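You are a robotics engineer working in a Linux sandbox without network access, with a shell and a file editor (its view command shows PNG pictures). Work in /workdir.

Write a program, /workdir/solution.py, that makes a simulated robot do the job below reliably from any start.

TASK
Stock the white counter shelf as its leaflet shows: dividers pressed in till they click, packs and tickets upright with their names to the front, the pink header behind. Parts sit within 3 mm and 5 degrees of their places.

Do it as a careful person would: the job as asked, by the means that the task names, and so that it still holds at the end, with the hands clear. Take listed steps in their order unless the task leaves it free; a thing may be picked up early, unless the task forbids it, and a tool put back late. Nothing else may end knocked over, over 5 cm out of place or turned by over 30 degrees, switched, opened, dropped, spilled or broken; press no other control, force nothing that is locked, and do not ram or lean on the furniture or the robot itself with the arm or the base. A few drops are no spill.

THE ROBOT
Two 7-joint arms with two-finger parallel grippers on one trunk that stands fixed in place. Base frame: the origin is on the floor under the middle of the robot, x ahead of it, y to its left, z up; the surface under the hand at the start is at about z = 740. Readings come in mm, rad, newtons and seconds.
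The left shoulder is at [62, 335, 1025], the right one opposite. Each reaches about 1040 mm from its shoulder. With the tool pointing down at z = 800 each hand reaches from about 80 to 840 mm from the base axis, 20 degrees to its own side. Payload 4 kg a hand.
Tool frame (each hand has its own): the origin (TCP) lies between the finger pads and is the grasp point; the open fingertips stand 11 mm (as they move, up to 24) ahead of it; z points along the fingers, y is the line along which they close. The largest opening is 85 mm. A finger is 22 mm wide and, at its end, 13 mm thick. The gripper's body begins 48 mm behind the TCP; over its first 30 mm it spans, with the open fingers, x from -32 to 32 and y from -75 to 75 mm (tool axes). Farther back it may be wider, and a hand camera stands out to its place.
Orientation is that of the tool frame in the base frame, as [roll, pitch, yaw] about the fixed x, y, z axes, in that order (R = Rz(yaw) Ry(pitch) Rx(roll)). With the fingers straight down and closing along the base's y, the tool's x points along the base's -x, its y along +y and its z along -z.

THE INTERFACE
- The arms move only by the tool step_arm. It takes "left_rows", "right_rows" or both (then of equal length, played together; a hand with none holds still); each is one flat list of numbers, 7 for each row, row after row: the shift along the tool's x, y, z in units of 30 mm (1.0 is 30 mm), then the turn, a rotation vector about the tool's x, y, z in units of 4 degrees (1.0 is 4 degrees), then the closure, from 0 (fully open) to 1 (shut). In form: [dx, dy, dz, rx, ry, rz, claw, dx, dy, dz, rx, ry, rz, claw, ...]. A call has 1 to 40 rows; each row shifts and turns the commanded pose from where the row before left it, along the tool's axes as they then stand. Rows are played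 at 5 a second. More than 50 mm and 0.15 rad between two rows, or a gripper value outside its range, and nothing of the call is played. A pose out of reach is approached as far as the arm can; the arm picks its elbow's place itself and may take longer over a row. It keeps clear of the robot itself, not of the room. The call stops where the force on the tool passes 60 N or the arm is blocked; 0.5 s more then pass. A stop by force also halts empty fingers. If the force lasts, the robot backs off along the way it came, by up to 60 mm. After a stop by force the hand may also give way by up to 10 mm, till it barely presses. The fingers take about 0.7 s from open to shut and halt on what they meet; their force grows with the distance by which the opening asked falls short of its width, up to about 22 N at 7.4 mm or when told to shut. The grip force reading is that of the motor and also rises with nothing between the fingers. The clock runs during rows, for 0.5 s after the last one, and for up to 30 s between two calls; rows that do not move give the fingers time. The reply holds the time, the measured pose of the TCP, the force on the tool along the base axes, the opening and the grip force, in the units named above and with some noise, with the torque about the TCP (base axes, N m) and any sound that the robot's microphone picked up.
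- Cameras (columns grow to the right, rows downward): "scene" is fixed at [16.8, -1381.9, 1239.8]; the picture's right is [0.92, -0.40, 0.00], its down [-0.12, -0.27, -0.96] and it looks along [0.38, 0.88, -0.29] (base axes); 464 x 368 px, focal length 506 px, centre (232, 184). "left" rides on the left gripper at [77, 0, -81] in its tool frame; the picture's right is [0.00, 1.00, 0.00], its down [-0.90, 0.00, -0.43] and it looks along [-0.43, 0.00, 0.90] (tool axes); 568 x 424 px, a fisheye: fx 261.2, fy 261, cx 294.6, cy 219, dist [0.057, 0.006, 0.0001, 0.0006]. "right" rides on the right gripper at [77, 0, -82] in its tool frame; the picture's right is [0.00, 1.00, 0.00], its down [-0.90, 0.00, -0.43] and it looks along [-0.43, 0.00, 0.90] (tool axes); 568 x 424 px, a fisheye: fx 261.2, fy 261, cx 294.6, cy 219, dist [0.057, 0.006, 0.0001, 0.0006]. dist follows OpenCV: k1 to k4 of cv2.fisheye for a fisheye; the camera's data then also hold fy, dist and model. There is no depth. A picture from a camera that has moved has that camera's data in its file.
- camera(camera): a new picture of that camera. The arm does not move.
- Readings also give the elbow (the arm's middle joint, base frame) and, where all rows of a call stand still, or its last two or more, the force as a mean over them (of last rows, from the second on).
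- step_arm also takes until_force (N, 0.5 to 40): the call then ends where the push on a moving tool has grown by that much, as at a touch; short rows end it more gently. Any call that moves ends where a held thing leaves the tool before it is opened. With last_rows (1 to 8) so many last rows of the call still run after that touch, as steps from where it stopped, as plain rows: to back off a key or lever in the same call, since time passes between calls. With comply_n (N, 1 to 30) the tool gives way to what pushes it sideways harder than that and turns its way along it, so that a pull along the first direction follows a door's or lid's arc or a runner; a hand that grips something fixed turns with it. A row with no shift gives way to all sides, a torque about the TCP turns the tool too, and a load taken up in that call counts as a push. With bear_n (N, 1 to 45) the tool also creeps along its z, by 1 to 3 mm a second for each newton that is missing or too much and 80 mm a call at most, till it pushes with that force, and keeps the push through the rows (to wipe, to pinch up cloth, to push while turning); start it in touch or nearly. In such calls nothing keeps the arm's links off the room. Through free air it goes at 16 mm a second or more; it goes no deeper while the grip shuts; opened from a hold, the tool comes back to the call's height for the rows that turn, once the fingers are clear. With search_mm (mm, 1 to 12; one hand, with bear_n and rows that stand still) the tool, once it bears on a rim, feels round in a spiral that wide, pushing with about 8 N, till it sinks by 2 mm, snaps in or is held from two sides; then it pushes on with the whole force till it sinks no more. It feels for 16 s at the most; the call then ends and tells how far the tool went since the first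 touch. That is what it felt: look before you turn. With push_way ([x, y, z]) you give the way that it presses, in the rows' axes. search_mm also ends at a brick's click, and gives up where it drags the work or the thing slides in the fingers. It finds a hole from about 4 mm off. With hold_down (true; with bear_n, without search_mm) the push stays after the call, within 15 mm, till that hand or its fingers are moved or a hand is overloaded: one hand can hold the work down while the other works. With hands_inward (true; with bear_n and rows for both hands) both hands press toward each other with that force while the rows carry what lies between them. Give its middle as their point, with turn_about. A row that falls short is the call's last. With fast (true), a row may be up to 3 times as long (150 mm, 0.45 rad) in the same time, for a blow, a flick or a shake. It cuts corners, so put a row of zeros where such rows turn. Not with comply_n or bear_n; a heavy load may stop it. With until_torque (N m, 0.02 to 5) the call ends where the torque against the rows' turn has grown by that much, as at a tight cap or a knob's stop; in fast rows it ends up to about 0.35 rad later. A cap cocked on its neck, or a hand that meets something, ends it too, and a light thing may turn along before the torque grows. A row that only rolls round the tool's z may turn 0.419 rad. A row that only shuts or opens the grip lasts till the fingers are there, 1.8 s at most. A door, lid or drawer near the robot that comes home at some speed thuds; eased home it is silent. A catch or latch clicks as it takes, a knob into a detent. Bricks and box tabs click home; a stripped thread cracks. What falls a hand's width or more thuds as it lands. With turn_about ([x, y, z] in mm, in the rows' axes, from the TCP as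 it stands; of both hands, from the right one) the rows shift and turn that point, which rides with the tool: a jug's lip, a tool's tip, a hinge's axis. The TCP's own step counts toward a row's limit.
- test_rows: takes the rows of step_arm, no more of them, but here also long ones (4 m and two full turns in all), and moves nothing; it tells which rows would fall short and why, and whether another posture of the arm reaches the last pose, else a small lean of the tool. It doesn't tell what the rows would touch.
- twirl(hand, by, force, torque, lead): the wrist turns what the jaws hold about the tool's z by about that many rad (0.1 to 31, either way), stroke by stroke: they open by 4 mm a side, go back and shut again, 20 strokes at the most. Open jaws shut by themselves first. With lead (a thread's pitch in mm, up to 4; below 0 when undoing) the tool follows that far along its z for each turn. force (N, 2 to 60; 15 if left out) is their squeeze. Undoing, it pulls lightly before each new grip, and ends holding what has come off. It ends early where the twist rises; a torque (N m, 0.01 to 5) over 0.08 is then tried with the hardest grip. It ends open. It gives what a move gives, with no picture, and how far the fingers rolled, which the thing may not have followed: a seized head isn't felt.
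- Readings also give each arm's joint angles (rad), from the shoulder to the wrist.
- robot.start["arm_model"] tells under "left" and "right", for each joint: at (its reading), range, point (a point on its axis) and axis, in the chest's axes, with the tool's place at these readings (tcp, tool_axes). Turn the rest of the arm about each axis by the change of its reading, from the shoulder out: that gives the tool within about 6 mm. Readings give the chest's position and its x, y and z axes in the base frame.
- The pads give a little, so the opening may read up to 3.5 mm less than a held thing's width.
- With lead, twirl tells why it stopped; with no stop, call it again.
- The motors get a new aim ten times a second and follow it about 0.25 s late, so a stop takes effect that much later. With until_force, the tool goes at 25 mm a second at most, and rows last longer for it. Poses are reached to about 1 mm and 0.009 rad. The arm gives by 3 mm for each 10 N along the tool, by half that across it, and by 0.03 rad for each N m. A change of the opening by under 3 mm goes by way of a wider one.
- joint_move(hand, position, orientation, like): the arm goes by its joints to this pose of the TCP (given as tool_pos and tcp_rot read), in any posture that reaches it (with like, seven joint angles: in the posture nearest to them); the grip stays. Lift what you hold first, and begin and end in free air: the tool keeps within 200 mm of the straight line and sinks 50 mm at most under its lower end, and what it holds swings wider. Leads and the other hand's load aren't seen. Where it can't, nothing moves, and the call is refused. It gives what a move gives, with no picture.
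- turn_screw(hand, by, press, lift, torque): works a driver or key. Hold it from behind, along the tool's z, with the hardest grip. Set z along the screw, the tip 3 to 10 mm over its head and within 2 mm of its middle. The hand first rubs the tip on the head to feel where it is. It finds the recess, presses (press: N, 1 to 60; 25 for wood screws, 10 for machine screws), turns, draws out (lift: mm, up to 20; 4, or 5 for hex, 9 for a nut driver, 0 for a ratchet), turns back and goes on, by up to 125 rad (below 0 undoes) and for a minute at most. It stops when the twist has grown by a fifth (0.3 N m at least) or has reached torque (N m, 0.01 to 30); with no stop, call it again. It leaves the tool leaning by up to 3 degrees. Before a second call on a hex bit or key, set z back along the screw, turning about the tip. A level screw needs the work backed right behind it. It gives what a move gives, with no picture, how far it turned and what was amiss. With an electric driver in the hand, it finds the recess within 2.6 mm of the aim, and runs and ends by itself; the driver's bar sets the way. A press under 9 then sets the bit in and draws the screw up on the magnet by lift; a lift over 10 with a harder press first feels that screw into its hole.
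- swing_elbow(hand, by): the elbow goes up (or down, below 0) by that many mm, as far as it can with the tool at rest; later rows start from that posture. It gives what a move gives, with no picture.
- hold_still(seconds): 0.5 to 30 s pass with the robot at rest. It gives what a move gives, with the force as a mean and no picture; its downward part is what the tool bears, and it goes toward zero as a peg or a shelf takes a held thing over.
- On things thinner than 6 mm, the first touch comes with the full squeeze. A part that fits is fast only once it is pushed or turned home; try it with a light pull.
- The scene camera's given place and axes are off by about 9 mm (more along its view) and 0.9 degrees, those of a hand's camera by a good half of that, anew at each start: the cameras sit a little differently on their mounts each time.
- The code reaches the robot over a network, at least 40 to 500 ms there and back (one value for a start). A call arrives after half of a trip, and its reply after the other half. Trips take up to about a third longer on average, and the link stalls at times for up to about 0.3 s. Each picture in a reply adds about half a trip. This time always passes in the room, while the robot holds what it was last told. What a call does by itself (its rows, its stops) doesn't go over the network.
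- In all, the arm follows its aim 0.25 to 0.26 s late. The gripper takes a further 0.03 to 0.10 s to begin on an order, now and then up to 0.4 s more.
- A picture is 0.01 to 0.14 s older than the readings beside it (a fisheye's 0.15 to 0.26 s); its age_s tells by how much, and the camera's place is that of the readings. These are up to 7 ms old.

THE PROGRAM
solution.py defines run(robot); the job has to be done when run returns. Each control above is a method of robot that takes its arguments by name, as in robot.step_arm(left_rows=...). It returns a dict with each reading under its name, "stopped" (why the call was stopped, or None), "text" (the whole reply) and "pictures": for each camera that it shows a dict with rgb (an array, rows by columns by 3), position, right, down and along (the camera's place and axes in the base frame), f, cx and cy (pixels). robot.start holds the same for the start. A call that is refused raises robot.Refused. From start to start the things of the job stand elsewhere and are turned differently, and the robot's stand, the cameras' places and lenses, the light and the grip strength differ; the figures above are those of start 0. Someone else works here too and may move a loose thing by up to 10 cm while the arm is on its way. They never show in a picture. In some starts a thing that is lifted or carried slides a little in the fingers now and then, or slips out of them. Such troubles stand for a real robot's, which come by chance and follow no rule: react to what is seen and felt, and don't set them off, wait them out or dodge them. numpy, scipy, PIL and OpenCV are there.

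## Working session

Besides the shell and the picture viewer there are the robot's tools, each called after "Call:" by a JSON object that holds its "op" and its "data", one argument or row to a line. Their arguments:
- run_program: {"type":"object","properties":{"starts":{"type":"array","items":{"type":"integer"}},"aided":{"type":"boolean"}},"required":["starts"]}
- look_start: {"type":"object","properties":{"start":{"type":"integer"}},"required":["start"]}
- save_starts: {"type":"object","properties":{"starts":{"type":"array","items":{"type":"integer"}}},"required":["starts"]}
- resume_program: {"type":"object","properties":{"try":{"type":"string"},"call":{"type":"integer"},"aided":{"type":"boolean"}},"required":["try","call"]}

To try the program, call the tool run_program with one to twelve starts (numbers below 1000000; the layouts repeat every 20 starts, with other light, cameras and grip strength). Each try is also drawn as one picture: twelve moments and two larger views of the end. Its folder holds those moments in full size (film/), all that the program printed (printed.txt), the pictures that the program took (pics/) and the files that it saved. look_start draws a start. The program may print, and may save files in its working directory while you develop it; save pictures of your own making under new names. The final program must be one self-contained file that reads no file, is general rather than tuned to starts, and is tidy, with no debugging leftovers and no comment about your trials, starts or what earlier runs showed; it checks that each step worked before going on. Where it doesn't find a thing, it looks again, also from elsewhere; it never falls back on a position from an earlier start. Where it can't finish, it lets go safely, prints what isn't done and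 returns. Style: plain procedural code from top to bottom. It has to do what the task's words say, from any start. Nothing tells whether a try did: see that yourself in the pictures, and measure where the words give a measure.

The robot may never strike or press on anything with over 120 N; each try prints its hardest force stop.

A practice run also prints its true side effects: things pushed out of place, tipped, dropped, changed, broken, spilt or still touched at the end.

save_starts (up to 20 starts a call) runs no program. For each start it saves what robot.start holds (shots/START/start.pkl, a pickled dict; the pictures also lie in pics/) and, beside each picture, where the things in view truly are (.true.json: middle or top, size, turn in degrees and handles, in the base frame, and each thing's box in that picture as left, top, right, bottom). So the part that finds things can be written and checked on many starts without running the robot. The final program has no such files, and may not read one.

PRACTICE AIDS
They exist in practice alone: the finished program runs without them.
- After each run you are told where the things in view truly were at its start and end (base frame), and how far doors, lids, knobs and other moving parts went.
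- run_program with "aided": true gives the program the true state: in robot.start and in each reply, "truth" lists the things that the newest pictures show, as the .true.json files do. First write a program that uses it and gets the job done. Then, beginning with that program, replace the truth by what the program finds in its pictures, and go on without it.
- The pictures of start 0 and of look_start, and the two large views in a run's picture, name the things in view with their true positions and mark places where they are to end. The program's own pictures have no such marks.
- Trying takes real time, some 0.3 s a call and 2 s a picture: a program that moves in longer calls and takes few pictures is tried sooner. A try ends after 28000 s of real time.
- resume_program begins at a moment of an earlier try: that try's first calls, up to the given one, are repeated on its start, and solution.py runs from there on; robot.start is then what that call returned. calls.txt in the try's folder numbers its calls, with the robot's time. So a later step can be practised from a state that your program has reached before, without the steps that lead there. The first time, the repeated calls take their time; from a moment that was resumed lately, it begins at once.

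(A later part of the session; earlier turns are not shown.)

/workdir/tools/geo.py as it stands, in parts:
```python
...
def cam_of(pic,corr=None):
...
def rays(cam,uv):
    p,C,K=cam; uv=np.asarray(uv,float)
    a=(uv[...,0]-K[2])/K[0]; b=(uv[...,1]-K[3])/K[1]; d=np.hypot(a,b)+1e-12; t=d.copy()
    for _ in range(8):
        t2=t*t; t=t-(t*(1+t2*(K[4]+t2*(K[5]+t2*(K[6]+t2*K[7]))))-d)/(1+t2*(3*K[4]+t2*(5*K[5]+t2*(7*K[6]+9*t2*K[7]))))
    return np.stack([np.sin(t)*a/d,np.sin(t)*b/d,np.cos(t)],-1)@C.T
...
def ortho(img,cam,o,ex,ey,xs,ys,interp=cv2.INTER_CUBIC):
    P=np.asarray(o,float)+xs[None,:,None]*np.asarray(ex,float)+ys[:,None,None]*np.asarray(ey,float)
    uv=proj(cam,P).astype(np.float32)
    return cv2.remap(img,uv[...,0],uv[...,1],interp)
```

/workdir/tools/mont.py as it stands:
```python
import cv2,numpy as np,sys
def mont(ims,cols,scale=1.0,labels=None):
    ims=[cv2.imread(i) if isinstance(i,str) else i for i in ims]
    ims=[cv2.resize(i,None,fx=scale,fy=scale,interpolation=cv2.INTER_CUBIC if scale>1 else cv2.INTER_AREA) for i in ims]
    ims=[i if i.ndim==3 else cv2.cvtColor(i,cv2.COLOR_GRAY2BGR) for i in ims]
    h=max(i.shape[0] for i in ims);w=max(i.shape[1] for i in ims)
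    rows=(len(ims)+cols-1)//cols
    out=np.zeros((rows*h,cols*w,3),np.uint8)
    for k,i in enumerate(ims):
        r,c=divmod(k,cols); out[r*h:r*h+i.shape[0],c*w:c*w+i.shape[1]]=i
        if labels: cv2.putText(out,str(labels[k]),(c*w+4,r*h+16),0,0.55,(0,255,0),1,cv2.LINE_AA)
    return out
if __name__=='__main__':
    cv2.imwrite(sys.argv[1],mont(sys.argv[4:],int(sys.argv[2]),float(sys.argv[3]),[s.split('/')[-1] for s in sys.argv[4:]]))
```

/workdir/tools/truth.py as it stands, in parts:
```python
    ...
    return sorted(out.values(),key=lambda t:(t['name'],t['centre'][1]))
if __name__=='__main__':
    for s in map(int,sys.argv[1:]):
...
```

```bash
cd /workdir; cut -c1-110 runs/004_start0/printed.txt | head -32;  python3 - <<'E'
import pickle,cv2,sys
sys.path.insert(0,'tools')
from mont import mont
L=pickle.load(open('runs/004_start0/log.pkl','rb'))
print([ (i,l['tag']) for i,l in enumerate(L)])
for i in (0,1,2,3): print(L[i]['pic']['position'],L[i]['last']['right_tool_pos'],L[i]['last']['right_tcp_rot'],L[i]['pic']['along'],L[i]['pic']['age_s'])
im=lambda i:L[i]['pic']['rgb'][::-1,::-1,::-1].copy()
cv2.imwrite('view/a.png',mont([im(i)[100:400,80:480] for i in (15,19)],2,2.4))
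cv2.imwrite('view/b.png',mont([im(i) for i in range(20,33)][:12],3,1.15))
E
```

```text
move left [ 347.8  300.  1049. ] err [-2.2  0.  -1. ] [-0.15 -0.15 -0.12] F [-0.8, -0.5, -0.3] T [0.0, 0.06, 0
move right [ 449.4 -156.4  950.9] err [-0.6 -4.4  0.9] [-0.09 -0.    0.03] F [0.2, 0.0, 0.7] T [0.02, -0.01, -
still right [ 449.6 -156.6  951.3] err [-0.4 -4.6  1.3] [ 0.03 -0.11  0.03] F [0.8, 1.1, 1.1] T [0.01, -0.02, 
still right [ 449.6 -156.6  951.3] err [-0.4 -4.6  1.3] [0.03 0.   0.03] F [0.1, 0.4, 0.3] T [0.03, 0.01, 0.02
still right [ 449.6 -156.6  951.3] err [-0.4 -4.6  1.3] [0.03 0.   0.03] F [-0.3, 0.5, 0.5] T [0.04, -0.02, -0
move right [ 498.6 -150.9  880.3] err [-1.4  1.1  0.3] [0.03 0.   0.03] F [-0.4, 0.3, 0.0] T [-0.01, 0.01, -0.
move right [ 498.7 -230.   901.1] err [-1.3  0.   1.1] [-0.1  -0.06  0.1 ] F [-0.6, 0.0, 0.4] T [0.01, 0.01, 0
move right [ 500.3 -230.5  900.4] err [ 0.3 -0.5  0.4] [-0.29 -0.21  0.18] F [0.1, -0.5, -0.5] T [0.01, 0.02, 
move right [ 501.1 -101.6  878.4] err [ 1.1 -1.6 -1.6] [-0.11 -0.09 -0.33] F [0.1, -0.6, -0.3] T [0.0, -0.01, 
move right [ 479.3 -152.9  920.5] err [-0.7 -0.9  0.5] [ 0.06 -0.19 -0.31] F [0.6, 0.2, 0.8] T [-0.02, -0.02, 
move right [ 451.4 -152.1  920.6] err [ 1.4 -0.1  0.6] [ 0.09 -0.23 -0.11] F [-0.9, 0.4, 0.2] T [-0.02, -0.03,
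move right [ 469.5 -251.6  879.7] err [-0.5 -1.6 -0.3] [ 0.09 -0.23  0.  ] F [0.6, 0.0, -0.3] T [0.01, -0.03, 
move right [468.  -50.2 882.2] err [-2.  -0.2  2.2] [ 0.09 -0.23  0.  ] F [0.0, 0.7, 0.3] T [0.0, 0.0, -0.03] 
move right [ 480.1 -152.1  951.2] err [ 0.1 -0.1  1.2] [ 0.17 -0.21 -0.1 ] F [0.4, -0.2, -0.5] T [0.02, 0.0, -
move right [ 479.9 -152.   950.8] err [-0.1  0.   0.8] [ 0.09 -0.   -0.32] F [0.0, 0.4, -0.8] T [-0.03, -0.02,
move right [ 500.5 -288.9  849.6] err [ 0.5  1.1 -0.4] [ 0.09 -0.11 -0.38] F [0.5, 0.3, -1.2] T [0.03, 0.0, 0.
move right [ 499.4 -197.1  851.2] err [-0.6  2.9  1.2] [ 0.09 -0.11 -0.32] F [0.0, 0.1, 1.3] T [0.02, -0.01, -
move right [ 501.5 -100.2  852.5] err [ 1.5 -0.2  2.5] [ 0.09 -0.11 -0.32] F [-1.2, 0.1, -0.2] T [0.05, 0.0, 0
move right [502.3 -12.4 851.6] err [ 2.3 -2.4  1.6] [ 0.09 -0.   -0.32] F [0.5, 0.9, 0.9] T [-0.01, 0.01, 0.03
move right [ 500.7 -202.6  953.8] err [ 0.7 -2.6  3.8] [ 0.03 -0.   -0.32] F [-1.0, -0.5, -0.7] T [-0.01, -0.0
move right [ 642.4 -275.2  869.6] err [-0.6 -2.2  1.6] [-0.03  0.25 -0.22] F [0.5, 0.6, 0.2] T [-0.01, -0.01, 
move right [ 645.2 -267.5  872.3] err [-0.6 -2.7  1.5] [-0.02  0.11 -0.17] F [0.5, 0.6, 0.5] T [-0.01, 0.01, 0
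move right [ 643.  -283.6  868.3] err [-0.7 -3.2  2.7] [-0.08 -0.1  -0.35] F [0.9, -0.5, 0.9] T [0.0, 0.0, -0.
move right [ 653.4 -275.6  888.3] err [ 1.  -2.9  3.3] [ 0.33 -0.09  0.06] F [0.3, -0.4, 0.0] T [0.02, -0.02, 
move right [ 650.2 -147.5  887.7] err [-0.5 -2.5  1.9] [ 0.18 -0.2  -0.22] F [-0.4, 0.3, 0.4] T [0.01, -0.04, 
move right [ 498.4 -200.6  947.6] err [-1.6 -0.6 -2.4] [ 0.09 -0.   -0.02] F [-0.5, -0.2, -0.8] T [-0.01, 0.0,
move right [ 470.1 -202.1  819.9] err [ 0.1 -2.1 -0.1] [ 0.09 -0.   -0.02] F [0.3, 0.1, -0.6] T [-0.01, -0.02,
move right [ 500.  -156.   789.8] err [ 0.  -4.  -0.2] [ 0.09 -0.   -0.02] F [0.0, 0.1, -0.2] T [0.0, -0.02, 0
move right [ 497.8 -202.6  799.9] err [-2.2 -2.6 -0.1] [ 0.09 -0.   -0.02] F [-0.4, -0.1, 0.4] T [-0.03, -0.04
move right [ 500.2 -202.3  849.6] err [ 0.2 -2.3 -0.4] [ 0.09 -0.   -0.02] F [-0.2, -0.1, -0.2] T [-0.02, -0.0
move right [ 428.8 -200.9  815.1] err [-1.2 -0.9  0.1] [ 0.09 -0.   -0.02] F [0.8, -0.2, 0.1] T [0.04, 0.0, 0.
move right [ 428.8 -201.3  860.9] err [-1.2 -1.3  0.9] [ 0.09 -0.   -0.02] F [0.2, 1.3, -0.2] T [0.05, -0.01, 
[(0, 'cal'), (1, 'cal'), (2, 'cal'), (3, 'cal'), (4, 'cal'), (5, 'cal'), (6, 'cal'), (7, 'cal'), (8, 'cal'), (9, 'cal'), (10, 'cal'), (11, 'cal'), (12, 'cal'), (13, 'cal'), (14, 'cal'), (15, 'leaf'), (16, 'leaf'), (17, 'leaf'), (18, 'leaf'), (19, 'leaf'), (20, 'groove'), (21, 'groove'), (22, 'groove'), (23, 'pocket'), (24, 'groove'), (25, 'pocket'), (26, 'hpocket'), (27, 'hpocket'), (28, 'div'), (29, 'div'), (30, 'div'), (31, 'div'), (32, 'div')]
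[ 372.6 -155.8 1032.6] [449.6, -156.6, 951.3] [3.141, 0.0, -3.141] [ 4.307e-01  5.000e-04 -9.025e-01] 0.236
[ 372.6 -155.8 1032.6] [449.6, -156.6, 951.3] [3.141, 0.0, -3.141] [ 4.307e-01  5.000e-04 -9.025e-01] 0.22
[ 421.4 -150.2  961.7] [498.6, -150.9, 880.3] [3.141, 0.0, -3.141] [ 4.307e-01  3.000e-04 -9.025e-01] 0.215
[ 444.5 -175.   982.2] [498.7, -230.0, 901.1] [-3.141, 0.002, 2.358] [ 0.3062 -0.3052 -0.9017] 0.224
```

View /workdir/view/a.png

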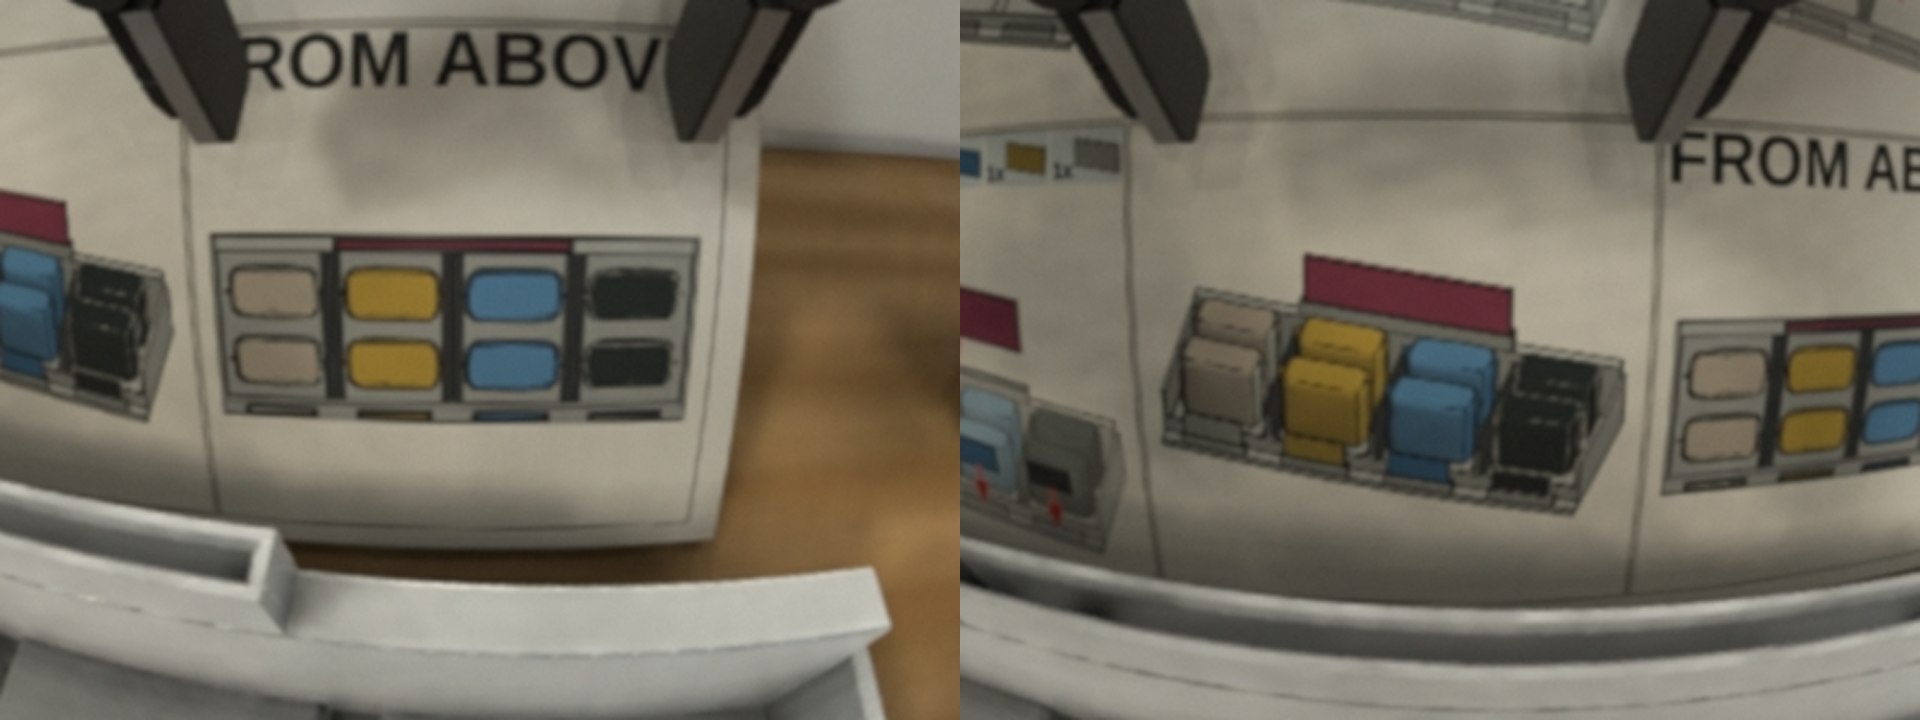

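View /workdir/view/b.png

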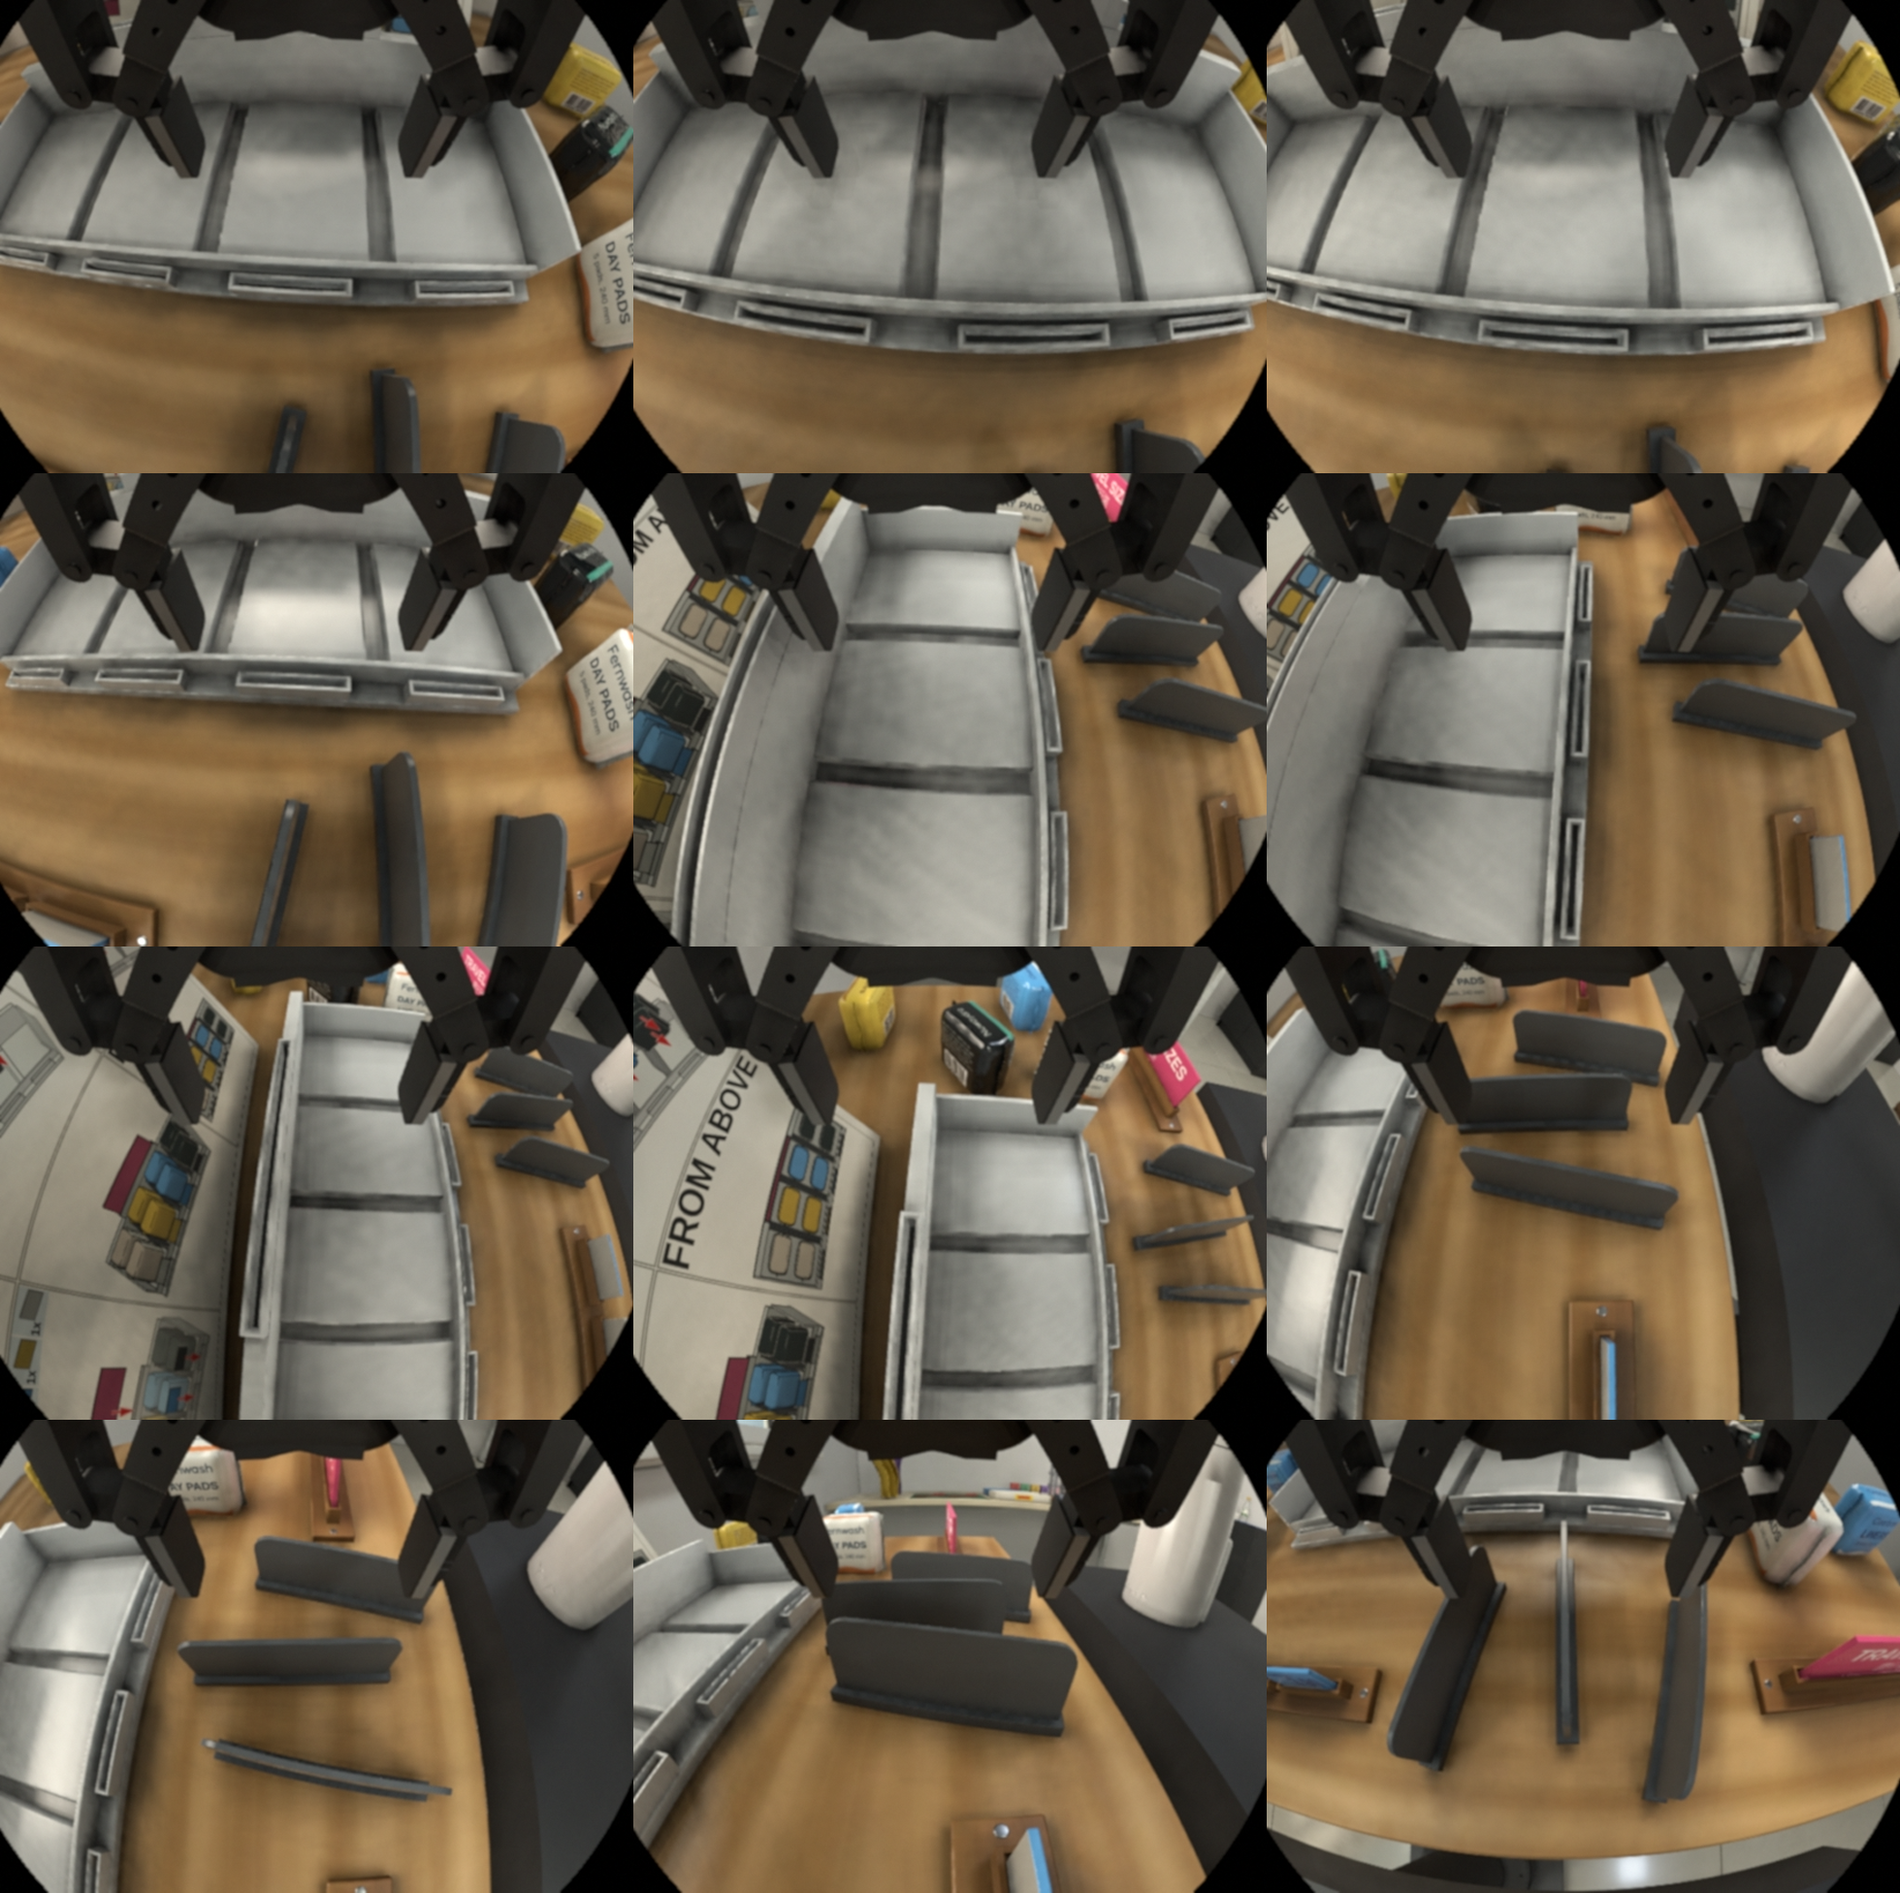

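```bash
cd /workdir; cat > tools/ba.py <<'E'
import sys; sys.path.insert(0,'/workdir/tools')
from geo import *
from scipy.optimize import least_squares
def feats(L):
    sift=cv2.SIFT_create(2500,contrastThreshold=0.015,enable_precise_upscale=True)
    G=np.array([cv2.cvtColor(l['pic']['rgb'],cv2.COLOR_RGB2GRAY) for l in L])
    mask=(np.percentile(G,80,axis=0)>75).astype(np.uint8); mask=cv2.erode(mask,np.ones((9,9),np.uint8))
    out=[]
    for g in G:
        k,d=sift.detectAndCompute(g,mask); out.append((np.array([x.pt for x in k]),d))
    return out
def pairs(L,F,tol=0.03):
    bf=cv2.BFMatcher(); M=[]
    for i in range(len(L)):
        for j in range(i+1,len(L)):
            ci,cj=cam_of(L[i]['pic']),cam_of(L[j]['pic'])
            if np.linalg.norm(ci[0]-cj[0])<30: continue
            m=[a for a,b in bf.knnMatch(F[i][1],F[j][1],k=2) if a.distance<0.7*b.distance]
            if not m: continue
            a=F[i][0][[x.queryIdx for x in m]];b=F[j][0][[x.trainIdx for x in m]]
            e=epi(ci,cj,a,b); ok=abs(e)<tol*261
            if ok.sum()>4: M.append((i,j,a[ok],b[ok]))
    return M
def epi(ci,cj,a,b):
    u,v=rays(ci,a),rays(cj,b);t=cj[0]-ci[0]
    n1=np.cross(t,u);n2=np.cross(t,v)
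    return 261*np.einsum('ij,ij->i',n1,v)/np.sqrt((n1**2).sum(1)+(n2**2).sum(1))
def solve(L,M,n=6):
    def res(x):
        cams=[cam_of(l['pic'],x) for l in L]
        return np.concatenate([epi(cams[i],cams[j],a,b) for i,j,a,b in M])
    x=np.zeros(n)
    for s in (2,0.5,0.25):
        r=least_squares(res,x,loss='cauchy',f_scale=s,x_scale='jac'); x=r.x
    e=res(x); J=r.jac; sd=np.sqrt(np.diag(np.linalg.inv(J.T@J)))*np.median(abs(e))*1.48
    print(len(e),'med',np.median(abs(res(np.zeros(n)))),'->',np.median(abs(e)));print(x.round(4));print(sd.round(4))
    return x
if __name__=='__main__':
    L=[l for l in pickle.load(open(sys.argv[1],'rb')) if l['hand']==sys.argv[2]]
    F=feats(L);M=pairs(L,F)
    x=solve(L,M,6); solve(L,M,10)
    np.save(sys.argv[1].replace('log.pkl','corr_'+sys.argv[2]+'.npy'),x)
E
time python3 tools/ba.py runs/004_start0/log.pkl right
```

```text
10662 med 0.582532214570709 -> 0.25492931208050307
[-1.1428e+00  7.1070e-01 -2.6681e+00 -3.1000e-03 -1.0000e-03 -3.0000e-04]
[0.0415 0.0792 0.0775 0.0001 0.0001 0.0001]
10662 med 0.582532214570709 -> 0.2492431714088028
[-1.4111e+00  4.8370e-01 -2.6738e+00 -1.2000e-03 -4.7000e-03 -1.0000e-04
  3.0000e-04 -1.2239e+00 -6.9240e-01 -2.0000e-04]
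[5.230e-02 9.080e-02 1.028e-01 4.000e-04 5.000e-04 1.000e-04 4.000e-04
 1.551e-01 1.371e-01 3.000e-04]
real	1m30.401s
user	1m41.593s
sys	0m0.760s
```

```bash
cd /workdir; cat > tools/shelfmeas.py <<'E'
import sys; sys.path.insert(0,'/workdir/tools')
from geo import *
from mont import mont
L=pickle.load(open('/workdir/runs/004_start0/log.pkl','rb')); corr=np.load('/workdir/runs/004_start0/corr_right.npy')
cams=[cam_of(l['pic'],corr) for l in L]; ims=[l['pic']['rgb'][...,::-1].copy() for l in L]
a=np.radians(-93); U=np.array([np.cos(a),np.sin(a),0]);V=np.array([-np.sin(a),np.cos(a),0]);Z=np.array([0,0,1.]);O=np.array([505,-152,740.])
def grid(im,xs,ys,step=10):
    im=im.copy(); ov=im.copy()
    for ax,vals in enumerate((xs,ys)):
        for t in np.arange(np.ceil(vals.min()/step)*step,vals.max(),step):
            k=int(np.argmin(abs(vals-t)))
            if ax==0: cv2.line(ov,(k,0),(k,im.shape[0]),(0,0,255),1); cv2.putText(im,'%d'%t,(k+1,10),0,0.33,(0,255,0),1);cv2.putText(ov,'%d'%t,(k+1,10),0,0.33,(0,255,0),1)
            else: cv2.line(ov,(0,k),(im.shape[1],k),(0,0,255),1); cv2.putText(im,'%d'%t,(0,k-1),0,0.33,(0,255,0),1);cv2.putText(ov,'%d'%t,(0,k-1),0,0.33,(0,255,0),1)
    return cv2.addWeighted(im,0.75,ov,0.25,0)
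def top(i,z,xs,ys): return grid(ortho(ims[i],cams[i],O+z*Z,U,V,xs,ys),xs,ys)
E
python3 - <<'E'
exec(open('/workdir/tools/shelfmeas.py').read())
# plane sweeps: which height aligns each region best
regs={'pocket3':(15,85,-80,-66),'frontwall':(150,198,-68,-60),'hpocket':(75,100,62,80),'backcorner':(175,200,60,82),'groove':(-12,12,-50,50),'groove3':(85,110,-50,50),'ledge':(180,200,-82,-72),'sidefront':(188,200,-72,-40)}
for n,(x0,x1,y0,y1) in regs.items():
    xs=np.arange(x0,x1,.5);ys=np.arange(y0,y1,.5);sc=[]
    zs=np.arange(0,100,1.)
    for z in zs:
        G=[]
        for i in list(range(15))+list(range(20,28)):
            g=ortho(ims[i],cams[i],O+z*Z,U,V,xs,ys,cv2.INTER_LINEAR).mean(2)
            if g.min()<25 or g.mean()<80: continue
            g=g-cv2.GaussianBlur(g,(0,0),5); G.append(g.ravel()/np.linalg.norm(g))
        sc.append((np.linalg.norm(np.sum(G,0))**2-len(G))/(len(G)*(len(G)-1)) if len(G)>2 else 0)
    sc=np.array(sc);k=[i for i in range(1,99) if sc[i]>sc[i-1] and sc[i]>sc[i+1]]
    print(n,sorted([(round(float(sc[i]),2),int(zs[i])) for i in k])[::-1][:3])
E
```

```text
pocket3 [(0.66, 22), (0.08, 31), (0.07, 2)]
frontwall [(0.87, 28), (0.5, 60), (0.24, 8)]
hpocket [(0.66, 91), (0.66, 28), (0.64, 22)]
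backcorner [(0.86, 75), (0.55, 29), (0.44, 20)]
groove [(0.78, 19), (0.06, 91), (0.06, 79)]
groove3 [(0.79, 20), (0.07, 74), (0.06, 38)]
ledge [(0.18, 36), (0.18, 14), (0.09, 42)]
sidefront [(0.74, 59), (0.68, 27), (0.44, 41)]
```

```bash
cd /workdir; python3 - <<'E'
exec(open('/workdir/tools/shelfmeas.py').read())
xs=np.arange(-20,205,.25);ys=np.arange(85,-90,-.25)
cv2.imwrite('view/a.png',mont([top(22,19,xs,ys),top(11,28,xs,ys),top(24,19,xs,ys),top(27,75,xs,ys)],2))
E
```

```text
(no output)
```

View /workdir/view/a.png

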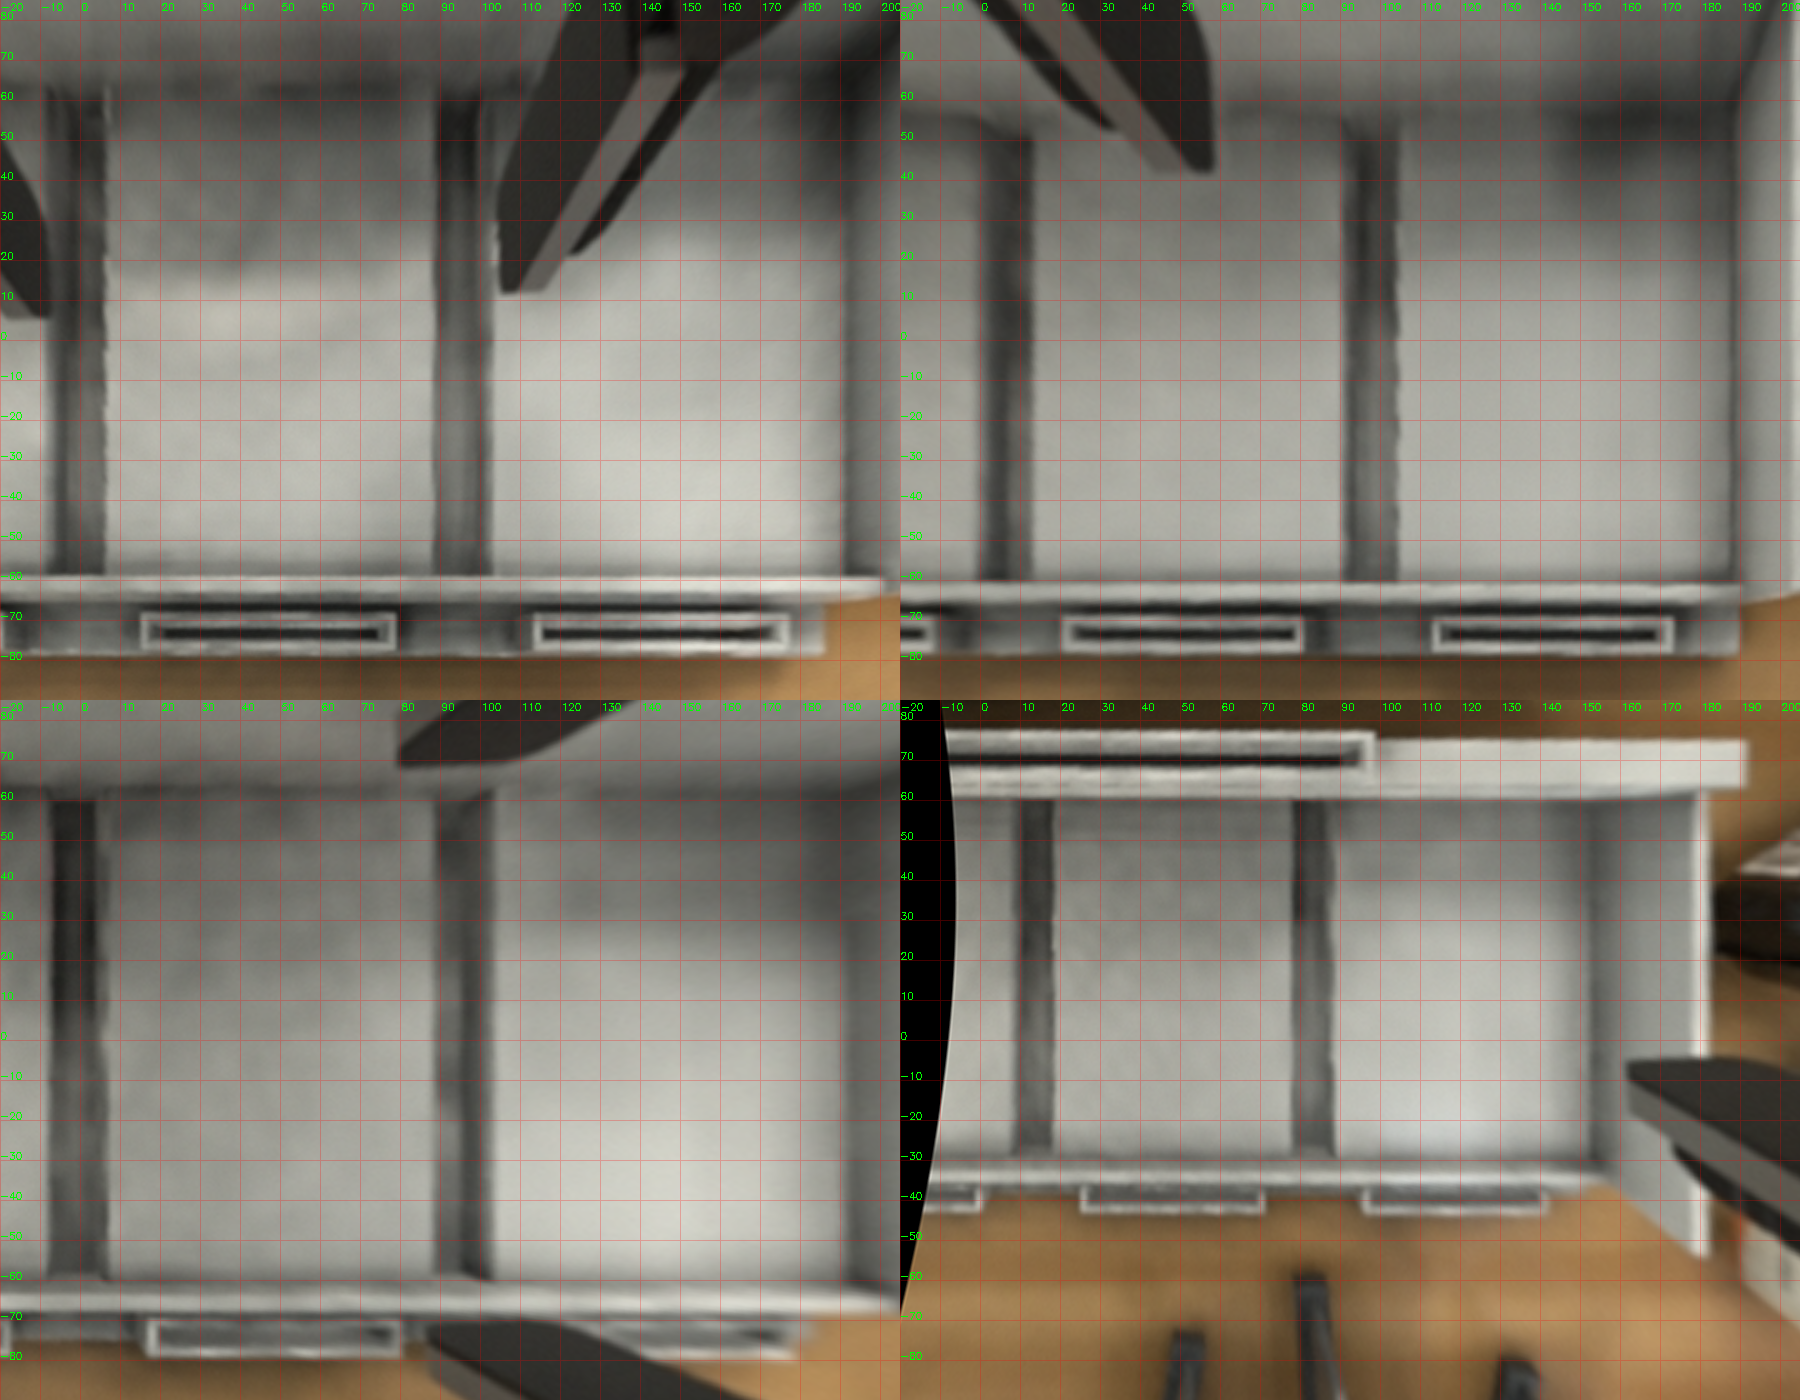

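```bash
cd /workdir; python3 - <<'E'
exec(open('/workdir/tools/shelfmeas.py').read())
from scipy.optimize import minimize
def frame(x):
    n=Rot.from_euler('yz',[x[0],x[1]],degrees=True).as_matrix()
    ex=n@[0,-1,0];ey=n@[0,0,1];en=n@[-1,0,0]
    return np.array([642,-273,798])+x[2]*en,ex,ey
xs=np.arange(-70,70,.5);ys=np.arange(30,-30,-.5)
def cost(x):
    o,ex,ey=frame(x);G=[]
    for i in (15,16,17,18,19,27):
        g=ortho(ims[i],cams[i],o,ex,ey,xs,ys).mean(2); g=g-cv2.GaussianBlur(g,(0,0),6);G.append(g.ravel()/np.linalg.norm(g))
    return -np.linalg.norm(np.mean(G,0))
best=min((minimize(cost,[30,0,d],method='Nelder-Mead',options=dict(initial_simplex=np.array([30,0,d])+np.r_[np.zeros((1,3)),np.eye(3)*2])) for d in(-4,0,4)),key=lambda r:r.fun)
print(best.x,best.fun)
o,ex,ey=frame(best.x); print(o)
xs=np.arange(-72,72,.08);ys=np.arange(32,-32,-.08)
A=[ortho(ims[i].astype(np.float32),cams[i],o,ex,ey,xs,ys) for i in (15,16,17,18)]
ref=A[0].mean(2);out=[A[0]]
for a in A[1:]:
    w=np.eye(2,3,dtype=np.float32);_,w=cv2.findTransformECC(ref,a.mean(2),w,cv2.MOTION_AFFINE,(3,50,1e-6),None,9);print(w.round(3).ravel())
    out.append(cv2.warpAffine(a,w,ref.shape[::-1],flags=cv2.INTER_LINEAR+cv2.WARP_INVERSE_MAP,borderMode=1))
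m=np.mean(out,0);np.save('view/panel.npy',m)
s=m+1.2*(m-cv2.GaussianBlur(m,(0,0),9))
cv2.imwrite('view/a.png',np.clip(s*1.4,0,255).astype(np.uint8))
E
```

```text
[29.8419863  -0.88006415  0.89719659] -0.9747364466723506
[ 641.22186254 -272.98804686  798.44645375]
[ 9.990e-01  0.000e+00  6.430e-01 -1.000e-03  9.990e-01  2.278e+00]
[ 0.998  0.    -1.154  0.     0.999  0.179]
[ 0.999  0.     2.607  0.     0.999 -0.466]
```

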